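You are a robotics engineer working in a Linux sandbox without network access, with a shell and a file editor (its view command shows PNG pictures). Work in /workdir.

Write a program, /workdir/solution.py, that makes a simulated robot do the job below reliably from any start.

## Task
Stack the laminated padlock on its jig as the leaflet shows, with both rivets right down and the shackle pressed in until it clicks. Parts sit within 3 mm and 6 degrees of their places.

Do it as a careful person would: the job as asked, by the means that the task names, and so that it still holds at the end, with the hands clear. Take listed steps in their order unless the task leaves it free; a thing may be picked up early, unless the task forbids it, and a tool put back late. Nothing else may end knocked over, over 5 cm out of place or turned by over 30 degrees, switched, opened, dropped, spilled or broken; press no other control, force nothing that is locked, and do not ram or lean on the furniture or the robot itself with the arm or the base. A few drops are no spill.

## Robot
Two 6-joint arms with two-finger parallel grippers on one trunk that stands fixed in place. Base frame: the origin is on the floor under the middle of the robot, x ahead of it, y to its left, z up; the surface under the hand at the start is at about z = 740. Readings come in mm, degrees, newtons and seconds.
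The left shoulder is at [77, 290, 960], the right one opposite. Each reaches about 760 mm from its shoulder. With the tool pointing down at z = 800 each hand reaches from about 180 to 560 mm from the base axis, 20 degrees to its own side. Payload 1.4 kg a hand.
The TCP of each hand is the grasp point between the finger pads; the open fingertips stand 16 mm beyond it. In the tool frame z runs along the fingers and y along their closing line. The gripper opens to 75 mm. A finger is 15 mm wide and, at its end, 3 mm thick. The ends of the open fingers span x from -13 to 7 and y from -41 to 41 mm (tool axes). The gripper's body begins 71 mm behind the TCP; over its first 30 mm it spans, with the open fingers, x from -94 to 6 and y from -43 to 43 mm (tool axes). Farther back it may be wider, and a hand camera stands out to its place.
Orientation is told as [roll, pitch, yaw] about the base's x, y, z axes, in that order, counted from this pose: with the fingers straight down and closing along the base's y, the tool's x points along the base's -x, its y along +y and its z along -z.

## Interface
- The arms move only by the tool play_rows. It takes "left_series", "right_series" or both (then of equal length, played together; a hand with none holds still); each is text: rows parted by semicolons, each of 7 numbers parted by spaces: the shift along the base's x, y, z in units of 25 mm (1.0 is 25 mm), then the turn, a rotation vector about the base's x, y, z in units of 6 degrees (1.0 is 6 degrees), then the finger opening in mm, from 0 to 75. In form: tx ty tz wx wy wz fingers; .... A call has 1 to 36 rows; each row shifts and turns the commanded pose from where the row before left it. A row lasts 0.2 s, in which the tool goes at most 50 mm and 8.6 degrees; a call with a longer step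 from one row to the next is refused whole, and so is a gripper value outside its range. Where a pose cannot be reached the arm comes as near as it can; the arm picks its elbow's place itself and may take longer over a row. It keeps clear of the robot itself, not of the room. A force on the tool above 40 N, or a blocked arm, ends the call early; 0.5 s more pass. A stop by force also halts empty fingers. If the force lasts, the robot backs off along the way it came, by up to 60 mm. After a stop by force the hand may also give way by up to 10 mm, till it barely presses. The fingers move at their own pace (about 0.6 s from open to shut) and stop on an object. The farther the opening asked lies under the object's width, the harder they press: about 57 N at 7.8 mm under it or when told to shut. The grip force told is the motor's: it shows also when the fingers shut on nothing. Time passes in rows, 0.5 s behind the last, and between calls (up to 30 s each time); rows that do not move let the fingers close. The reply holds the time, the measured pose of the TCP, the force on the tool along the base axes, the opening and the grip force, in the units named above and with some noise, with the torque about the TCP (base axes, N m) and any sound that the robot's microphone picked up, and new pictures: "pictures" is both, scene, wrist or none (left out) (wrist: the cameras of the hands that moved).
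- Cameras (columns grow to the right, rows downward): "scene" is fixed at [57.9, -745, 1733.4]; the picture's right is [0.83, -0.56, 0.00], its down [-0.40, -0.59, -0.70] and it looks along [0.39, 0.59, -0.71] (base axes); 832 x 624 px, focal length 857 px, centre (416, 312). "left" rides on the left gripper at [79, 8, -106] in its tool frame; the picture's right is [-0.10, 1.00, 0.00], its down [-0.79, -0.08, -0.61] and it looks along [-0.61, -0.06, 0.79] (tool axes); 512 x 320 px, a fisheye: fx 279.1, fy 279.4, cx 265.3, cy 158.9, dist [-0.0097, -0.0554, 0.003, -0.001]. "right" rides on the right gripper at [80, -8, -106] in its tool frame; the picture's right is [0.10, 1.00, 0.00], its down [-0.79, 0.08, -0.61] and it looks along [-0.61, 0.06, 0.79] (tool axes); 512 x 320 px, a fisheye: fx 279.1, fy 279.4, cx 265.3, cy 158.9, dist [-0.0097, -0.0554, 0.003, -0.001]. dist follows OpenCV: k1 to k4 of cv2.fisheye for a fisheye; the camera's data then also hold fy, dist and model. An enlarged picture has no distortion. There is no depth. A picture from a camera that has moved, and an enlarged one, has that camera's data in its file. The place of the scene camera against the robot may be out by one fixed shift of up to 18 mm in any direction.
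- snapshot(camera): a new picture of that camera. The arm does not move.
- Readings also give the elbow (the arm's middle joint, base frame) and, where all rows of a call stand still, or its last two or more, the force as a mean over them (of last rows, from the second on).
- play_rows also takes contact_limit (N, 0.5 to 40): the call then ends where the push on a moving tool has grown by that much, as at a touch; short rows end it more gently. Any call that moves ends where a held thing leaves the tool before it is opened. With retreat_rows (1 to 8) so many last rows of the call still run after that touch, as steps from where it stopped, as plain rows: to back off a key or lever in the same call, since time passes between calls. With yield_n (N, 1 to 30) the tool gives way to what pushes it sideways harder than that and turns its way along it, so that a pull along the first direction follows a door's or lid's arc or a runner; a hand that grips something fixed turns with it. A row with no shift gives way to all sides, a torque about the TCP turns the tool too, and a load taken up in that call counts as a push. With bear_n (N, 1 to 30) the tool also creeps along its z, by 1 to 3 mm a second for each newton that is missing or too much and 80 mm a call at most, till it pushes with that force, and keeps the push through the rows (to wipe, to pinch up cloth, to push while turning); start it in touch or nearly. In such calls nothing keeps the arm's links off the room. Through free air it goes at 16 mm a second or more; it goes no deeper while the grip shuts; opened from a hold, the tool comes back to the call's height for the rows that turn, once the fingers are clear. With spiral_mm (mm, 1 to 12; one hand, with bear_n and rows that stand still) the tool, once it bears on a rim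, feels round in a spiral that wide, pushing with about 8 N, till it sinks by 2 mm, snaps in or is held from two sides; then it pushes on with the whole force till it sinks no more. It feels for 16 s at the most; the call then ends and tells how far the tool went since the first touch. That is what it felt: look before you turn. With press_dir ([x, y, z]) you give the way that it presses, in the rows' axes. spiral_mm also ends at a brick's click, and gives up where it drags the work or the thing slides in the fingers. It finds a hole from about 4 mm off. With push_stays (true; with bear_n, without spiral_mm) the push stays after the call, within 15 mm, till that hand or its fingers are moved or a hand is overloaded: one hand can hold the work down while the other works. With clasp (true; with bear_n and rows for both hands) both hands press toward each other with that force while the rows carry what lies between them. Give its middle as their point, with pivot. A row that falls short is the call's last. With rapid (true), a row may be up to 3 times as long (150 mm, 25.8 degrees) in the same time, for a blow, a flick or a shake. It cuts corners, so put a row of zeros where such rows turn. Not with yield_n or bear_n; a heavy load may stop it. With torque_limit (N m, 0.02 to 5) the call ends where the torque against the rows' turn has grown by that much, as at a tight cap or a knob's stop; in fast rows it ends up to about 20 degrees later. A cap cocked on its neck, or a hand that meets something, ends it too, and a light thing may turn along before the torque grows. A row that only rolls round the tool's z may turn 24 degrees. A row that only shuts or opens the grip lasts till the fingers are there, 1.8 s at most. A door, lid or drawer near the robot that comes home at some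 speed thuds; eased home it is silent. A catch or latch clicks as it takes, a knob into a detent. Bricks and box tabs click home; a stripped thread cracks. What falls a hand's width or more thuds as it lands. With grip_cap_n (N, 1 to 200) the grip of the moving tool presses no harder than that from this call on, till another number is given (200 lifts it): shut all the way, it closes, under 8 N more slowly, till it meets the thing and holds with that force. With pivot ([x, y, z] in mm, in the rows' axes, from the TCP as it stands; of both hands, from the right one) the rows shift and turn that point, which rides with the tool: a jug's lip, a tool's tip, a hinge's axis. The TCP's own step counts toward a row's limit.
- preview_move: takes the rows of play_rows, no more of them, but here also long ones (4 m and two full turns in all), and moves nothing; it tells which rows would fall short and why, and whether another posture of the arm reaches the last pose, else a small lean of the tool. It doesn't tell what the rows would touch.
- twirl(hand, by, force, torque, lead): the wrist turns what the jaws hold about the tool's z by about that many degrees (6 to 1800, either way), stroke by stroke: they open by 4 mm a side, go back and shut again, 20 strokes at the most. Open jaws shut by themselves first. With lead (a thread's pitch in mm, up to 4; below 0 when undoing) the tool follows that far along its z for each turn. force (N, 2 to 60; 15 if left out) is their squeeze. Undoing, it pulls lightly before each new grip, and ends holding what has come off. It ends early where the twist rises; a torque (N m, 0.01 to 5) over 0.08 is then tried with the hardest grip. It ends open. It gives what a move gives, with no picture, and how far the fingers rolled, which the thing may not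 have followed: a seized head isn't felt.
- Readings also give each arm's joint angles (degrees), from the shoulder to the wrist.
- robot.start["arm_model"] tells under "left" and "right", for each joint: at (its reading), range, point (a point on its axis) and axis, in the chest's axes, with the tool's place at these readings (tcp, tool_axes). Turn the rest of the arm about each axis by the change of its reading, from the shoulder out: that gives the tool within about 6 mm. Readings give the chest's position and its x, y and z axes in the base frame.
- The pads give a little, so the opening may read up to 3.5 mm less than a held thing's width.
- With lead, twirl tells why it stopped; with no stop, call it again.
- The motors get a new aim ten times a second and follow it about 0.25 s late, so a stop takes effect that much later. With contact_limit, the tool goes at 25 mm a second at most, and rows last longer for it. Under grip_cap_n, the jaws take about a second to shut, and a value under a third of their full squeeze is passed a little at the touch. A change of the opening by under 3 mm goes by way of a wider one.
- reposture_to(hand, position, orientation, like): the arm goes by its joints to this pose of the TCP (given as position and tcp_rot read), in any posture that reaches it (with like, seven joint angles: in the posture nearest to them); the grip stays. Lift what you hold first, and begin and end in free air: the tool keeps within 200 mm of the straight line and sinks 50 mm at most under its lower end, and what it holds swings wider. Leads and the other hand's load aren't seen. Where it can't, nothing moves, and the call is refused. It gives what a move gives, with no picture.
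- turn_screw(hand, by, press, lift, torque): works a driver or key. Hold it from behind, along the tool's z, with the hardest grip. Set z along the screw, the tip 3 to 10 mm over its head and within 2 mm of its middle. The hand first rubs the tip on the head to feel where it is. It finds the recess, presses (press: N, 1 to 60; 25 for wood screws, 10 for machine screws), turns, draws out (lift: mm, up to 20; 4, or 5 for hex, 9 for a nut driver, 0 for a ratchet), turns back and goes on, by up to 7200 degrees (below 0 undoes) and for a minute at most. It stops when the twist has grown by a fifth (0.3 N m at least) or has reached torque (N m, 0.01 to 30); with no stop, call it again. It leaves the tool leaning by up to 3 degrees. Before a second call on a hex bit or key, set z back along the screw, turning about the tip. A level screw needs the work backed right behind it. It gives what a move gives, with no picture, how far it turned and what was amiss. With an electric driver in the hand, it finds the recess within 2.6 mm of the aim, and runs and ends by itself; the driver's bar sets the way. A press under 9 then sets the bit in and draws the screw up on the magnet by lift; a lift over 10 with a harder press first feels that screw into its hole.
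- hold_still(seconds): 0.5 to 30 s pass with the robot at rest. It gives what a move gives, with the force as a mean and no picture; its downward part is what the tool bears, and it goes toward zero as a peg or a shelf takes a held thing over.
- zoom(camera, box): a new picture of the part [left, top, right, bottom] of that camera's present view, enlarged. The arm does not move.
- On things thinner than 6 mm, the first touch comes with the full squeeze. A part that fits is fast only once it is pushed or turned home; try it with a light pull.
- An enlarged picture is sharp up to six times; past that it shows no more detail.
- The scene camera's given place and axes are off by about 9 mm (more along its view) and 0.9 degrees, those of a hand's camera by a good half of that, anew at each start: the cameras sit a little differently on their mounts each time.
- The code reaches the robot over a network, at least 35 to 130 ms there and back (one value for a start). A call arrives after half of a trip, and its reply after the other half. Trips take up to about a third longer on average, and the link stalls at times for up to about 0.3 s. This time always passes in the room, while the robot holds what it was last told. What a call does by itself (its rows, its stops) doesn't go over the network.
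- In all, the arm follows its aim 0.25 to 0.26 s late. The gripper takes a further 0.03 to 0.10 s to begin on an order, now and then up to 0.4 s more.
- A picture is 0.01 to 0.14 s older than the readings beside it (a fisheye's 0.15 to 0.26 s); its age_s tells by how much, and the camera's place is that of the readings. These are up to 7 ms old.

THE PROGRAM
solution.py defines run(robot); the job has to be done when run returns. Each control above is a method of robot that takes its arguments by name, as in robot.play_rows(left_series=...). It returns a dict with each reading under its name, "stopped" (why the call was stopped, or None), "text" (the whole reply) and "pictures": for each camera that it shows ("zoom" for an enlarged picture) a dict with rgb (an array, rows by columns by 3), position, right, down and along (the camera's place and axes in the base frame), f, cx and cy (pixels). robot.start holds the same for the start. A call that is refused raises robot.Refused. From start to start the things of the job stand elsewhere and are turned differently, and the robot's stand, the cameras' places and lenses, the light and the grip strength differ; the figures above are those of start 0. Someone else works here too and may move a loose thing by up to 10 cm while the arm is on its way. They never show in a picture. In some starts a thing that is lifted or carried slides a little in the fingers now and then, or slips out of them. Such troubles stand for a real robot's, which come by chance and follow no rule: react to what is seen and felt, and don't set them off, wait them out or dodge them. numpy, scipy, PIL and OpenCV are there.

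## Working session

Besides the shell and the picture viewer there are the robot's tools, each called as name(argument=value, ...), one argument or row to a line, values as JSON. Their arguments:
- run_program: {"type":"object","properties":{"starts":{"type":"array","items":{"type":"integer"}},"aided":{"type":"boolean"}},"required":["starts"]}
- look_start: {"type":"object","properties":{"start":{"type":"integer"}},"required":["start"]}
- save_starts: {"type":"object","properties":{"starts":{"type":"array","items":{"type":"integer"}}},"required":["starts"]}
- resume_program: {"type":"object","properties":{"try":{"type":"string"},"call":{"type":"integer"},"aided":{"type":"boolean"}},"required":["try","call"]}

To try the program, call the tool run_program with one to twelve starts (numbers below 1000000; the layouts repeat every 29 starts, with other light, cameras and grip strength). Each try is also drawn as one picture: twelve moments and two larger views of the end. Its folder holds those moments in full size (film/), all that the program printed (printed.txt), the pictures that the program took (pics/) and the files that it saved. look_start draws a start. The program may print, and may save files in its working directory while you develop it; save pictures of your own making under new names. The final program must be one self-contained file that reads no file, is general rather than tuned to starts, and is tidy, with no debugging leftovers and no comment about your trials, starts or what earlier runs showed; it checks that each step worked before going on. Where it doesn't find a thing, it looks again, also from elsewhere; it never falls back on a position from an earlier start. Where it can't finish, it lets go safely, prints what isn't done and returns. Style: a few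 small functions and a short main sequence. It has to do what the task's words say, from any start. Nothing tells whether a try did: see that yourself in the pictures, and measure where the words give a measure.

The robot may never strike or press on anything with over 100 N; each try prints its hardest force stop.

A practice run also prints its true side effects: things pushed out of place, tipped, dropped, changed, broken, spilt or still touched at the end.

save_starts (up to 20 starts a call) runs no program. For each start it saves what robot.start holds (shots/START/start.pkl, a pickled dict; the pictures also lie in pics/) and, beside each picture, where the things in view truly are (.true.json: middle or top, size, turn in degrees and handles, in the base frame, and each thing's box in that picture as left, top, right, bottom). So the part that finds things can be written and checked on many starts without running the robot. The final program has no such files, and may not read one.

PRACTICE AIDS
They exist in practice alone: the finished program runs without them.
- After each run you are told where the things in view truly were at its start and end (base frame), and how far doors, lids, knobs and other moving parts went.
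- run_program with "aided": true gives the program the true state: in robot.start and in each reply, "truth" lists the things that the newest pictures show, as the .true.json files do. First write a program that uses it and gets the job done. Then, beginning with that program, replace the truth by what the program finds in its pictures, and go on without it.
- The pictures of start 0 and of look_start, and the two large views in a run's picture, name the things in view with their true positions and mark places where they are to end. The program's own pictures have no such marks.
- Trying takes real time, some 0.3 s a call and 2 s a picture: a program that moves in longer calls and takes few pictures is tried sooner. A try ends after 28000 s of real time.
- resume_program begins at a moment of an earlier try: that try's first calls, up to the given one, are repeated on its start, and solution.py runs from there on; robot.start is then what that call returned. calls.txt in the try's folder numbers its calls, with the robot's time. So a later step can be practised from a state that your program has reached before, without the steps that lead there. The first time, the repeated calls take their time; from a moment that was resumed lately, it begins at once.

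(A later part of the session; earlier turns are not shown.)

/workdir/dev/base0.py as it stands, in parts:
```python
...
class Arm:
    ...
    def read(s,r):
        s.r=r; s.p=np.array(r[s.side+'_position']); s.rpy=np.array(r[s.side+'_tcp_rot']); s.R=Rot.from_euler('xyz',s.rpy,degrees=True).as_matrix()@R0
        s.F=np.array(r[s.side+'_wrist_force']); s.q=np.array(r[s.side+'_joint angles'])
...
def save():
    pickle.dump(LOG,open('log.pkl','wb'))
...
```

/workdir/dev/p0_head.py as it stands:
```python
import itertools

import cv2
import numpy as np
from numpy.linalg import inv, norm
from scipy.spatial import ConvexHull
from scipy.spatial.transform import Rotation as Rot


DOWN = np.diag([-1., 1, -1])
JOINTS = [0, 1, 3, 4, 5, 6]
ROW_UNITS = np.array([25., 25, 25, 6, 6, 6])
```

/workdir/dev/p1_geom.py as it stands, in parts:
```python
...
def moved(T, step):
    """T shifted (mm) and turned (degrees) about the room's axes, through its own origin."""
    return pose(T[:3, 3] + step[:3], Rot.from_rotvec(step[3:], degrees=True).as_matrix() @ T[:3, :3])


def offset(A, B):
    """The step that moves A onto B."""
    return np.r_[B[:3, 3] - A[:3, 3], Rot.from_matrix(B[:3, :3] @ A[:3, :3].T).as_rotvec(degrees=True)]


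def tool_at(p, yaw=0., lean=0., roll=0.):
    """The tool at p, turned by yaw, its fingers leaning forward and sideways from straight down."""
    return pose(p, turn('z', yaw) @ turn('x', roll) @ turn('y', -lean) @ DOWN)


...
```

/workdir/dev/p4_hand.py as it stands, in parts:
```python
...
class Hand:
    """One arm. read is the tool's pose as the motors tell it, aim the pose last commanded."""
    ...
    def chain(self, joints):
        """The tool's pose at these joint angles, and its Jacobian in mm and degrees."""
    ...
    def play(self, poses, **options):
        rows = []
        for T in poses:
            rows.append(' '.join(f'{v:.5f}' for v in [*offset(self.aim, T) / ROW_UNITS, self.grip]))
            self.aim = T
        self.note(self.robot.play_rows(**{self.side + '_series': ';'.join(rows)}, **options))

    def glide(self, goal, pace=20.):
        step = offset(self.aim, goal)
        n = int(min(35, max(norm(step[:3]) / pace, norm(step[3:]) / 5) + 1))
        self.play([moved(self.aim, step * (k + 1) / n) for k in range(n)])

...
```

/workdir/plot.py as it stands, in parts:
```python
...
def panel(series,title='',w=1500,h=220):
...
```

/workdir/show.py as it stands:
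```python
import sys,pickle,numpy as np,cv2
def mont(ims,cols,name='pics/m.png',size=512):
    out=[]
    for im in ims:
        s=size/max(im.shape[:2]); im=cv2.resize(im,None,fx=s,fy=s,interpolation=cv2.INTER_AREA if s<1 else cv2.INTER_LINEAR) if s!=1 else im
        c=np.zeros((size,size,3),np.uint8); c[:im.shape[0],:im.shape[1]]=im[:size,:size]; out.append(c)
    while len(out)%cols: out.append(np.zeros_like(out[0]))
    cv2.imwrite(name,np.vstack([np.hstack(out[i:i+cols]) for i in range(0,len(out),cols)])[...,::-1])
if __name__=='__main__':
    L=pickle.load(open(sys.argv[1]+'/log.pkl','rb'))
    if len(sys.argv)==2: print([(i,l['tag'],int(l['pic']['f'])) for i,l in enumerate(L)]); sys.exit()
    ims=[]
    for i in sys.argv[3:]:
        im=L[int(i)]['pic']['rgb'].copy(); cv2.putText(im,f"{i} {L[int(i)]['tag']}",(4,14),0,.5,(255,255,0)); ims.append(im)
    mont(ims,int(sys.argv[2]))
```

View /workdir/pics/m.png

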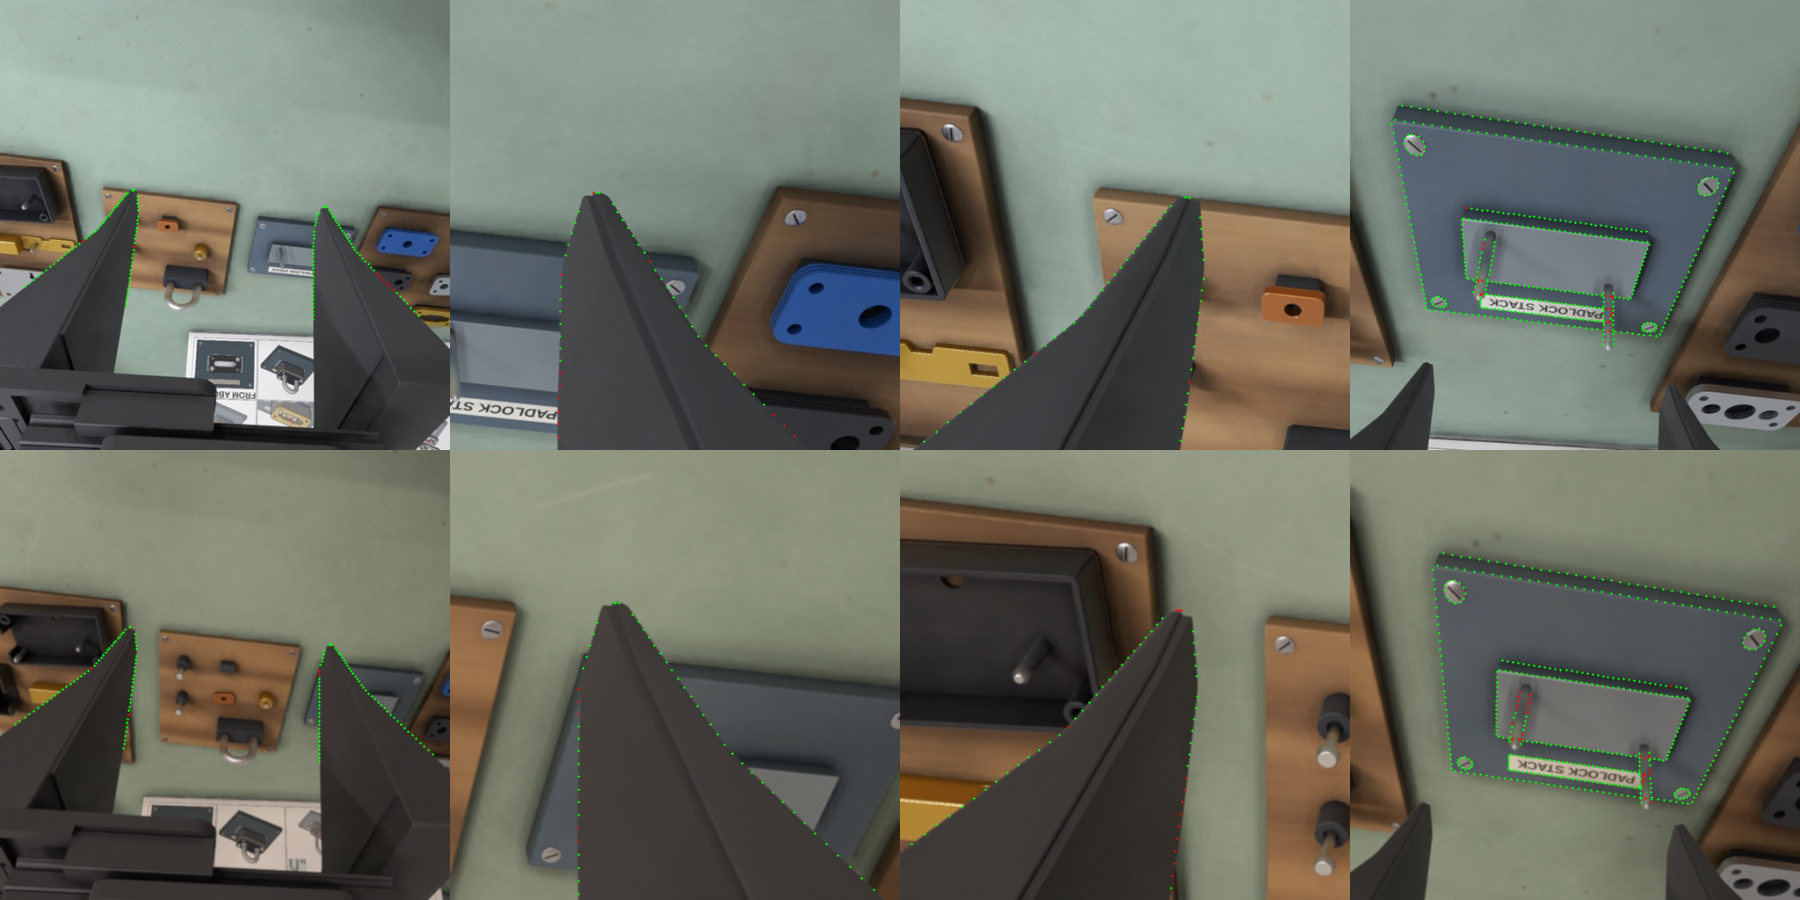

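```bash
cd /workdir && cat > dev/e7.py <<'E'

import pickle
def run(robot):
    L,R=Hand(robot,'left'),Hand(robot,'right'); rng=np.random.default_rng(0); D=[]
    H,lean=(L,35) if int(robot.start['left_position'][0]*10)%2 else (R,20)
    O=R if H is L else L
    O.glide(tool_at([330,260 if O is L else -260,925]))
    H.glide(tool_at([500,-45,880],0,lean)); H.glide(tool_at([500,-45,845],0,lean)); base=H.aim
    d=np.array([.1,.85,.45,.4,.3,.2]); de=np.array([.1,.15,.25,.25,.2,.1])
    for amp in (.02,.05,.1,.2,.5):
        for k in range(8):
            H.play([moved(base,np.array([0,0,amp*(i%2),0,0,0])) for i in range(1,5)]+[base]); D.append(dict(v=f'j{amp}',e=offset(H.read,base)))
    for v in 'ACDFG':
        bias=np.zeros(6); rng=np.random.default_rng(1)
        for t in range(10):
            goal=moved(base,rng.uniform(-1,1,6)*[4,4,4,.7,.7,.7]); E=[]
            for k in range(9):
                e=offset(H.read,goal); _,J=H.chain(H.joints); eq=np.linalg.solve(J,e); a0=H.aim
                if v=='A': aim=moved(H.aim,e*[.7,.7,1,.7,.7,.7]) if k else moved(goal,bias)
                if v=='D':
                    if k: bias+=.4*np.clip(e,-2,2)
                    aim=moved(goal,bias+np.clip(e*[.3,.2,1,.3,.3,.3],-3,3))
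                if v in 'CF':
                    if k: bias+=.35*np.clip(eq,-.3,.3)
                    aim=moved(goal,J@(bias+.8*d*np.tanh(eq/de)))
                if v=='G':
                    if k: bias+=.3*np.clip(e,-2,2)
                    aim=moved(goal,bias)
                if v=='F': st=offset(a0,aim); H.play([moved(a0,st*(i+1)/3) for i in range(3)]+[aim])
                elif v=='G': H.play([moved(aim,np.array([0,0,.5*(i%2),0,0,0])) for i in range(5)]+[aim])
                else: H.play([aim,aim])
                E.append(offset(H.read,goal))
            D.append(dict(v=v,e=np.array(E),bias=bias.copy()))
    pickle.dump(D,open('d.pkl','wb')); print(H.side)
    H.glide(tool_at([420,-45,880],0,10)); H.glide(tool_at([400,-45,800],0,10))
    T=[]
    for k in range(14):
        H.glide(moved(H.aim,np.array([0,0,-8,0,0,0]))); T.append((H.aim[2,3],H.read[2,3].round(1),H.read[0,3].round(1),H.reply[H.side+'_wrist_force'][2]))
        if H.reply['stopped']: print(H.reply['text']); break
    print([tuple(round(float(x),1) for x in t) for t in T])
    for k in range(3): H.glide(moved(H.aim,np.array([0,0,25,0,0,0]))); print(offset(H.aim,H.read).round(1))
E
cat dev/p0_head.py dev/p1_geom.py dev/p2_fit.py dev/p4_hand.py dev/e7.py > solution.py; python -c "
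import pickle
for s in range(10,16): print(s,int(pickle.load(open(f'shots/{s}/start.pkl','rb'))['left_position'][0]*10)%2)"
```

```text
10 0
11 0
12 1
13 0
14 1
15 0
```

```bash
cd /workdir && python - <<'E'
s=open('dev/e7.py').read()
s=s.replace("        if H.reply['stopped']: print(H.reply['text']); break\n","        if H.reply['stopped'] or T[-1][3]>22: break\n")
s+='''    H.glide(tool_at([400,-45,785],0,10)); H.play([moved(H.aim,np.array([0,0,-4*k,0,0,0])) for k in range(1,16)],contact_limit=14)
    print(H.reply['stopped'],H.reply['text'][:330],H.read[:3,3],H.aim[:3,3])
    H.aim=H.read
    for k in range(3): H.glide(moved(H.aim,np.array([0,0,25,0,0,0]))); print(offset(H.aim,H.read).round(1))
'''
open('dev/e7.py','w').write(s)
E
cat dev/p0_head.py dev/p1_geom.py dev/p2_fit.py dev/p4_hand.py dev/e7.py > solution.py
```

```text
(no output)
```

run_program(
  starts=[10,12],
)

```text
start 10: the program ran to its end; ended at 649 s after 515 calls; force stops 0; side effects: none; picture: runs/012_start10/film.png
truly, at the start (base frame, mm): keyhole plate middle [462.0, 70.0, 760.0], turned -90.0 degrees; core plate middle [462.0, 166.0, 760.0], turned -90.0 degrees; core plate middle [590.0, 70.0, 760.0], turned -90.0 degrees; core plate middle [523.0, 164.0, 760.0], turned -84.0 degrees; latch plate middle [590.0, 166.0, 760.0], turned -90.0 degrees; shackle plate middle [526.0, 70.0, 760.0], turned -90.0 degrees; lock cylinder middle [516.0, -168.0, 758.0], turned -61.0 degrees; locking bar middle [476.0, -207.0, 760.0], turned -90.0 degrees; rivet middle [476.0, -255.0, 765.0], turned -90.0 degrees; rivet middle [524.0, -255.0, 765.0], turned -90.0 degrees; shackle middle [562.0, -184.0, 780.0], turned -90.0 degrees; lock case middle [458.0,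 -384.0, 761.0], turned -86.0 degrees; dead bolt middle [536.0, -374.0, 757.0], turned -90.0 degrees; cover plate middle [608.0, -384.0, 759.0], turned -90.0 degrees; bolt keep middle [536.0, -458.0, 758.0], turned -90.0 degrees
truly, at the end (base frame, mm): keyhole plate middle [462.0, 70.0, 760.0], turned -90.0 degrees; core plate middle [462.0, 166.0, 760.0], turned -90.0 degrees; core plate middle [590.0, 70.0, 760.0], turned -90.0 degrees; core plate middle [523.0, 164.0, 760.0], turned -84.0 degrees; latch plate middle [590.0, 166.0, 760.0], turned -90.0 degrees; shackle plate middle [526.0, 70.0, 760.0], turned -90.0 degrees; lock cylinder middle [516.0, -168.0, 758.0], turned -61.0 degrees; locking bar middle [476.0, -207.0, 760.0], turned -90.0 degrees; rivet middle [476.0, -255.0, 765.0], turned -90.0 degrees; rivet middle [524.0, -255.0, 765.0], turned -90.0 degrees; shackle middle [562.0, -184.0, 780.0], turned -90.0 degrees; lock case middle [458.0, -384.0, 761.0], turned -86.0 degrees; padlock leaflet middle [780.0, 43.0, 873.0], turned -85.0 degrees; dead bolt middle [536.0, -374.0, 757.0], turned -90.0 degrees; cover plate middle [608.0, -384.0, 759.0], turned -90.0 degrees; bolt keep middle [536.0, -458.0, 758.0], turned -90.0 degrees
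right
[(792.0, 798.1, 403.9, 1.0), (784.0, 790.3, 403.6, 1.8), (776.0, 782.5, 403.8, 2.0), (768.0, 774.5, 403.7, 1.3), (760.0, 766.0, 403.8, 1.4), (752.0, 758.8, 403.5, 1.6), (744.0, 757.5, 403.7, 6.2), (736.0, 757.2, 403.5, 8.9), (728.0, 756.5, 403.5, 11.9), (720.0, 756.0, 403.7, 14.9), (712.0, 755.5, 403.9, 19.1), (704.0, 755.2, 404.0, 23.6)]
[ 3.8  0.3 27.5  1.   0.4  0.6]
[3.7 0.3 3.5 0.8 0.3 0.3]
[-3.6 -3.6 -7.  -0.1  1.5  0.6]
stopped in row 15 (right hand): the force on the tool changed by as much as was asked; the commanded pose now lies on the row's line, as far along as the tool got t: 645.9
left_position: [330.0, 260.8, 925.3]
left_tcp_rot: [0.1, 0.0, 0.0]
left_wrist_force: [0.2, 0.5, -0.1]
left_moment: [0.02, 0.02, -0.02]
left_opening: 75.2
left_gripper_force: 0.0
left_joint angles: [7.2, 11.0, 0.0, 105.1, 64.0, 90.1, 7.2]
left_elbow: [128.3, 292.7, 1217.4]
right_position: [401.6, -43.7, 758.2]
right_tcp_ [401.6 -43.7 758.2] [400. -45. 725.]
[ -3.2  -2.5 -10.7  -0.4   0.6   0. ]
[-1.7 -1.8 -9.8 -0.3  0.4  0.1]
[-0.9 -1.7 -9.5 -0.2  0.4  0.1]

start 12: the program ran to its end; ended at 675 s after 517 calls; force stops 0; side effects: none; picture: runs/012_start12/film.png
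truly, at the start (base frame, mm): keyhole plate middle [462.0, 70.0, 760.0], turned -90.0 degrees; core plate middle [462.0, 166.0, 760.0], turned -90.0 degrees; core plate middle [590.0, 75.0, 760.0], turned -86.0 degrees; core plate middle [526.0, 166.0, 760.0], turned -90.0 degrees; latch plate middle [590.0, 166.0, 760.0], turned -90.0 degrees; shackle plate middle [526.0, 80.0, 760.0], turned -88.0 degrees; lock cylinder middle [490.0, -169.0, 758.0], turned -72.0 degrees; locking bar middle [490.0, -207.0, 750.0], turned -90.0 degrees; rivet middle [476.0, -255.0, 765.0], turned -90.0 degrees; rivet middle [524.0, -255.0, 765.0], turned -90.0 degrees; shackle middle [562.0, -184.0, 780.0], turned -90.0 degrees; lock case middle [458.0, -384.0, 761.0], turned -86.0 degrees; dead bolt middle [536.0, -374.0, 757.0], turned -90.0 degrees
truly, at the end (base frame, mm): keyhole plate middle [462.0, 70.0, 760.0], turned -90.0 degrees; core plate middle [462.0, 166.0, 760.0], turned -90.0 degrees; core plate middle [590.0, 75.0, 760.0], turned -86.0 degrees; core plate middle [526.0, 166.0, 760.0], turned -90.0 degrees; latch plate middle [590.0, 166.0, 760.0], turned -90.0 degrees; shackle plate middle [526.0, 80.0, 760.0], turned -88.0 degrees; lock cylinder middle [490.0, -169.0, 758.0], turned -72.0 degrees; locking bar middle [490.0, -207.0, 750.0], turned -90.0 degrees; rivet middle [476.0, -255.0, 765.0], turned -90.0 degrees; rivet middle [524.0, -255.0, 765.0], turned -90.0 degrees; shackle middle [562.0, -184.0, 780.0], turned -90.0 degrees; lock case middle [458.0, -384.0, 761.0], turned -86.0 degrees; dead bolt middle [536.0, -374.0, 757.0], turned -90.0 degrees; bolt keep middle [536.0, -458.0, 758.0], turned -90.0 degrees; padlock leaflet middle [744.0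, -72.0, 873.0], turned -95.0 degrees; cover plate middle [608.0, -384.0, 759.0], turned -90.0 degrees
left
[(792.0, 793.7, 403.5, -0.1), (784.0, 790.0, 404.7, 0.1), (776.0, 784.7, 405.2, 0.9), (768.0, 775.3, 405.4, 0.9), (760.0, 768.2, 405.8, 1.4), (752.0, 760.3, 405.3, 0.0), (744.0, 758.4, 405.5, 5.5), (736.0, 758.0, 405.5, 7.6), (728.0, 757.7, 405.1, 8.4), (720.0, 757.2, 405.2, 11.8), (712.0, 756.8, 405.1, 15.0), (704.0, 756.3, 405.2, 18.1), (696.0, 756.1, 405.1, 20.2), (688.0, 755.6, 405.1, 22.2)]
[ 5.2 -2.5 44.1 -0.5 -0.1 -0.2]
[ 5.4 -2.6 20.5 -0.5 -0.2 -0.2]
[ 3.2 -0.3 -3.2 -0.2  0.1 -0.2]
None t: 671.7
left_position: [404.2, -47.9, 757.6]
left_tcp_rot: [-0.6, -10.5, -0.1]
left_wrist_force: [-2.1, 2.6, 10.5]
left_moment: [0.39, 0.11, 0.06]
left_opening: 75.1
left_gripper_force: 0.0
left_joint angles: [44.1, 60.8, 0.0, 63.1, 48.2, 96.8, 43.5]
left_elbow: [238.6, 125.9, 1091.5]
right_position: [329.5, -260.0, 925.7]
righ [404.2 -47.9 757.6] [400. -45. 725.]
[  0.   -0.4 -23.7   0.    0.    0. ]
[ -6.6   5.9 -44.2   1.6   1.7  -0. ]
[ -4.7   4.9 -40.8   1.2   1.3   0. ]
```

```bash
cd /workdir; cat > an7.py <<'E'
import pickle,numpy as np,sys
np.set_printoptions(precision=2,suppress=True,linewidth=200,floatmode='fixed')
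for r in sys.argv[1:]:
    D=pickle.load(open(r+'/d.pkl','rb')); print(r)
    for v in dict.fromkeys(d['v'] for d in D):
        E=np.array([d['e'] for d in D if d['v']==v])
        if v[0]=='j': print(v,np.diff(E,axis=0)[1:].std(0),E[-1])
        else:
            print(v,'x',np.sqrt((E[:,:,0]**2).mean(0)),'y',np.sqrt((E[:,:,1]**2).mean(0))); print('  z',np.sqrt((E[:,:,2]**2).mean(0)),'r',np.sqrt((E[:,:,3:]**2).mean((0,2))))
E
python an7.py runs/012_start10 runs/012_start12
```

```text
runs/012_start10
j0.02 [0.13 0.05 0.08 0.03 0.05 0.01] [-1.10 -1.20 -6.70 -0.56  0.20 -0.01]
j0.05 [0.11 0.06 0.00 0.03 0.04 0.02] [-0.70 -1.30 -5.70 -0.47  0.10 -0.07]
j0.1 [0.07 0.11 0.09 0.04 0.00 0.01] [-0.40 -0.80 -4.80 -0.38  0.10 -0.04]
j0.2 [0.14 0.04 0.04 0.00 0.00 0.00] [ 0.20 -0.70 -4.10 -0.38  0.00 -0.04]
j0.5 [0.18 0.24 0.05 0.00 0.00 0.07] [ 0.00 -1.10 -3.80 -0.38  0.00 -0.04]
A x [1.62 1.25 0.90 0.59 0.49 0.70 0.74 1.30 0.91] y [1.40 0.97 0.76 0.41 0.58 0.49 0.58 0.69 0.59]
  z [4.75 2.69 1.86 1.18 1.01 0.98 1.90 1.90 2.61] r [0.38 0.30 0.20 0.13 0.15 0.13 0.18 0.27 0.17]
C x [0.62 0.63 0.84 0.85 0.74 0.75 0.60 0.94 0.92] y [1.29 1.00 0.67 0.50 0.37 0.62 0.41 0.50 0.50]
  z [1.94 1.25 0.92 1.07 1.45 1.41 1.09 0.62 1.09] r [0.18 0.19 0.17 0.16 0.12 0.14 0.11 0.14 0.12]
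D x [1.71 0.56 0.96 0.47 0.53 0.53 0.63 0.74 0.64] y [1.62 1.52 0.91 0.80 0.37 0.46 0.35 0.52 0.47]
  z [5.48 3.57 2.85 2.38 1.99 1.76 2.19 0.85 1.62] r [0.46 0.25 0.22 0.17 0.12 0.14 0.14 0.15 0.13]
F x [1.23 0.90 0.78 1.50 1.34 0.90 1.03 0.93 1.13] y [1.13 0.93 0.53 0.90 0.70 0.54 0.72 0.56 0.60]
  z [2.09 1.01 1.28 1.37 1.34 1.11 1.16 1.11 1.33] r [0.22 0.19 0.15 0.21 0.22 0.14 0.17 0.16 0.18]
G x [1.37 0.89 0.80 0.72 0.47 0.49 0.54 0.61 0.50] y [1.88 1.27 1.25 1.02 0.80 0.66 0.42 0.59 0.38]
  z [5.00 4.69 4.81 4.17 4.01 3.86 3.72 3.48 3.29] r [0.42 0.35 0.31 0.26 0.19 0.18 0.15 0.14 0.13]
runs/012_start12
j0.02 [0.05 0.05 0.07 0.03 0.00 0.05] [-1.20  1.40 -6.00  0.74  0.10 -0.08]
j0.05 [0.11 0.12 0.04 0.03 0.04 0.05] [-0.70  1.60 -5.30  0.66  0.00 -0.04]
j0.1 [0.10 0.11 0.05 0.00 0.00 0.00] [-0.60  1.20 -4.80  0.66  0.00 -0.04]
j0.2 [0.07 0.07 0.05 0.00 0.04 0.00] [-0.40  1.30 -4.20  0.57 -0.10  0.00]
j0.5 [0.04 0.08 0.05 0.03 0.00 0.02] [-0.40  1.00 -3.70  0.49 -0.10 -0.06]
A x [1.29 0.36 0.54 0.45 0.46 0.53 0.76 0.58 0.83] y [1.22 0.46 0.69 0.80 0.82 0.59 0.91 0.67 0.88]
  z [5.54 1.45 1.51 1.39 1.15 2.20 1.95 1.91 2.11] r [0.46 0.20 0.16 0.15 0.14 0.14 0.21 0.20 0.21]
C x [1.24 0.71 1.02 0.43 0.71 0.64 0.52 0.50 0.51] y [1.33 0.86 0.41 0.67 0.29 0.74 0.60 0.79 0.43]
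  z [3.94 2.26 1.89 1.02 0.93 1.07 0.73 0.80 1.07] r [0.34 0.23 0.18 0.12 0.10 0.15 0.11 0.12 0.10]
D x [2.21 0.74 0.91 0.73 0.77 0.52 0.90 0.61 0.66] y [2.57 1.58 1.13 1.11 0.95 0.81 0.43 0.55 0.60]
  z [10.32  6.18  5.14  4.49  3.50  3.35  2.24  2.85  1.74] r [0.70 0.37 0.30 0.26 0.22 0.19 0.15 0.14 0.14]
F x [0.91 0.90 0.62 0.43 0.67 1.02 0.57 0.37 0.47] y [1.13 0.66 0.47 0.67 0.36 0.92 0.51 0.29 0.44]
  z [2.71 2.31 1.39 1.33 1.36 1.85 0.99 1.42 1.25] r [0.27 0.22 0.13 0.13 0.11 0.18 0.11 0.10 0.10]
G x [2.01 1.50 1.03 0.77 0.78 0.54 0.64 0.53 0.47] y [1.95 1.40 1.06 0.85 0.68 0.59 0.47 0.48 0.50]
  z [7.94 7.03 6.74 6.39 6.01 5.80 5.46 5.28 4.83] r [0.73 0.59 0.37 0.29 0.24 0.20 0.18 0.16 0.15]
```

```bash
cd /workdir && cat > dev/e8.py <<'E'

import pickle
np.set_printoptions(precision=2,suppress=True,linewidth=200,floatmode='fixed')
def run(robot):
    L,R=Hand(robot,'left'),Hand(robot,'right'); D=[]
    H,lean=R,20
    L.glide(tool_at([330,260,925]))
    H.glide(tool_at([500,-45,880],0,lean)); H.glide(tool_at([500,-45,845],0,lean)); base=H.aim
    for ax,amp in ((2,.3),(0,.3),(1,.3),(3,.03),(4,.03),(5,.03),(2,2),(0,1.5),(1,1.5),(4,.3)):
        E=[]
        for k in range(7):
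            H.play([moved(base,np.eye(6)[ax]*amp*(i%2)) for i in range(1,5)]+[base]); E.append(offset(base,H.read))
        print(ax,amp,np.diff(E,axis=0)[1:].std(0),E[-1])
    for ax in (0,1,2):
        for c in np.r_[np.arange(0,12),np.arange(12,-12,-1),np.arange(-12,1)]*(.3 if ax<2 else 1):
            T=moved(base,np.eye(6)[ax]*c); H.play([T,T]); D.append((ax,c,offset(base,H.read),H.reply['t']))
    pickle.dump(D,open('d.pkl','wb'))
E
cat dev/p0_head.py dev/p1_geom.py dev/p2_fit.py dev/p4_hand.py dev/e8.py > solution.py
```

```text
(no output)
```

run_program(
  starts=[10],
)

```text
start 10: the program ran to its end; ended at 264 s after 220 calls; force stops 0; side effects: none; picture: runs/013_start10/film.png
truly, at the start (base frame, mm): keyhole plate middle [462.0, 70.0, 760.0], turned -90.0 degrees; core plate middle [462.0, 166.0, 760.0], turned -90.0 degrees; core plate middle [590.0, 70.0, 760.0], turned -90.0 degrees; core plate middle [523.0, 164.0, 760.0], turned -84.0 degrees; latch plate middle [590.0, 166.0, 760.0], turned -90.0 degrees; shackle plate middle [526.0, 70.0, 760.0], turned -90.0 degrees; lock cylinder middle [516.0, -168.0, 758.0], turned -61.0 degrees; locking bar middle [476.0, -207.0, 760.0], turned -90.0 degrees; rivet middle [476.0, -255.0, 765.0], turned -90.0 degrees; rivet middle [524.0, -255.0, 765.0], turned -90.0 degrees; shackle middle [562.0, -184.0, 780.0], turned -90.0 degrees; lock case middle [458.0, -384.0, 761.0], turned -86.0 degrees; dead bolt middle [536.0, -374.0, 757.0], turned -90.0 degrees; cover plate middle [608.0, -384.0, 759.0], turned -90.0 degrees; bolt keep middle [536.0, -458.0, 758.0], turned -90.0 degrees
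truly, at the end (base frame, mm): keyhole plate middle [462.0, 70.0, 760.0], turned -90.0 degrees; core plate middle [462.0, 166.0, 760.0], turned -90.0 degrees; core plate middle [590.0, 70.0, 760.0], turned -90.0 degrees; core plate middle [523.0, 164.0, 760.0], turned -84.0 degrees; latch plate middle [590.0, 166.0, 760.0], turned -90.0 degrees; shackle plate middle [526.0, 70.0, 760.0], turned -90.0 degrees; lock cylinder middle [516.0, -168.0, 758.0], turned -61.0 degrees; locking bar middle [476.0, -207.0, 760.0], turned -90.0 degrees; rivet middle [476.0, -255.0, 765.0], turned -90.0 degrees; rivet middle [524.0, -255.0, 765.0], turned -90.0 degrees; shackle middle [562.0, -184.0, 780.0], turned -90.0 degrees; padlock leaflet middle [780.0, 43.0, 873.0], turned -85.0 degrees; lock case middle [458.0, -384.0, 761.0], turned -86.0 degrees; dead bolt middle [536.0, -374.0, 757.0], turned -90.0 degrees; cover plate middle [608.0, -384.0, 759.0], turned -90.0 degrees; bolt keep middle [536.0, -458.0, 758.0], turned -90.0 degrees
2 0.3 [0.04 0.04 0.21 0.04 0.04 0.01] [ 0.70  1.00  5.80  0.56 -0.10  0.01]
0 0.3 [0.05 0.04 0.05 0.00 0.00 0.00] [ 0.50  0.90  5.40  0.56 -0.10  0.01]
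1 0.3 [0.04 0.04 0.05 0.04 0.04 0.03] [ 0.40  1.00  5.00  0.47 -0.00  0.07]
3 0.03 [0.14 0.14 0.05 0.00 0.00 0.00] [ 0.60  1.30  4.60  0.47 -0.00  0.07]
4 0.03 [0.15 0.17 0.05 0.00 0.00 0.00] [ 0.10  1.30  4.20  0.47 -0.00  0.07]
5 0.03 [0.08 0.12 0.05 0.00 0.04 0.00] [0.20 1.20 3.90 0.38 0.10 0.04]
2 2 [0.15 0.24 0.05 0.00 0.00 0.00] [0.40 1.10 3.60 0.38 0.10 0.04]
0 1.5 [0.15 0.12 0.13 0.00 0.00 0.00] [0.60 1.30 3.00 0.38 0.10 0.04]
1 1.5 [0.14 0.28 0.18 0.00 0.00 0.10] [0.50 1.30 2.40 0.38 0.10 0.14]
4 0.3 [0.05 0.12 0.08 0.00 0.00 0.00] [0.30 0.90 2.10 0.28 0.10 0.10]
```

```bash
cd /workdir; python - <<'E'
import pickle,numpy as np,plot
D=pickle.load(open('runs/013_start10/d.pkl','rb')); n=np.arange(len(D)); E=np.array([d[2] for d in D])
plot.save('pics/p.png',[plot.panel([(n,[d[1]*(d[0]==j) for d in D]),(n,E[:,j])],'xyz'[j],h=260) for j in range(3)]+[plot.panel([(n,E[:,j]) for j in (3,4,5)],'rot')])
E
```

```text
(no output)
```

View /workdir/pics/p.png

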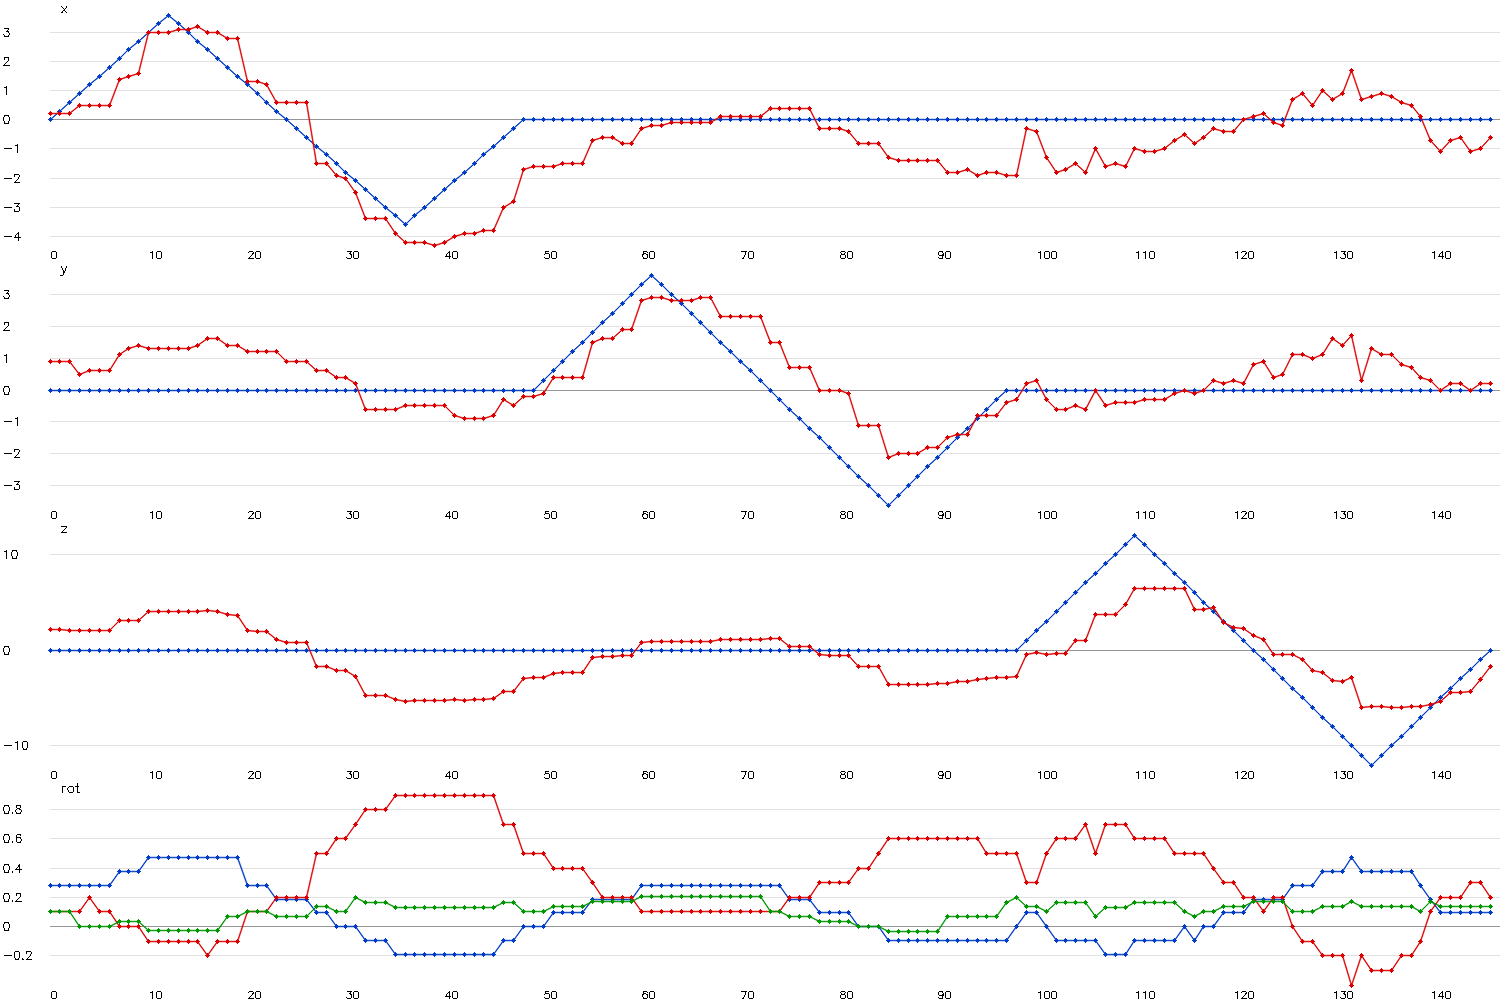

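```bash
cd /workdir && ls shots/3 shots/3/pics && head -c 500 shots/3/pics/000_left.true.json; python - <<'E'
import cv2,numpy as np
from show import mont
ims=[]
for s in range(0,40,2): ims.append(cv2.imread(f'shots/{s}/pics/000_{"left" if s%4 else "right"}.png')[...,::-1])
cv2.imwrite('pics/m.png',np.vstack([np.hstack(ims[i:i+4]) for i in range(0,20,4)])[...,::-1])
E
```

```text
shots/3:
pics
start.pkl

shots/3/pics:
000_left.json
000_left.png
000_left.true.json
000_right.json
000_right.png
000_right.true.json
000_scene.json
000_scene.png
000_scene.true.json
{"time_s": 0.0, "things": [{"name": "keyhole plate", "centre": [462.0, 70.0, 760.0], "size": [64.0, 33.0, 5.0], "yaw": -90.0, "tilt": 0, "foot_top_z": [758.0, 763.0], "box": [212, 140, 258, 164]}, {"name": "core plate", "centre": [462.0, 166.0, 760.0], "size": [64.0, 33.0, 5.0], "yaw": -90.0, "tilt": 0, "foot_top_z": [758.0, 763.0], "box": [279, 133, 323, 158]}, {"name": "core plate", "centre": [590.0, 70.0, 760.0], "size": [64.0, 33.0, 5.0], "yaw": -90.0, "tilt": 0, "foot_top_z": [758.0, 763.0]
```

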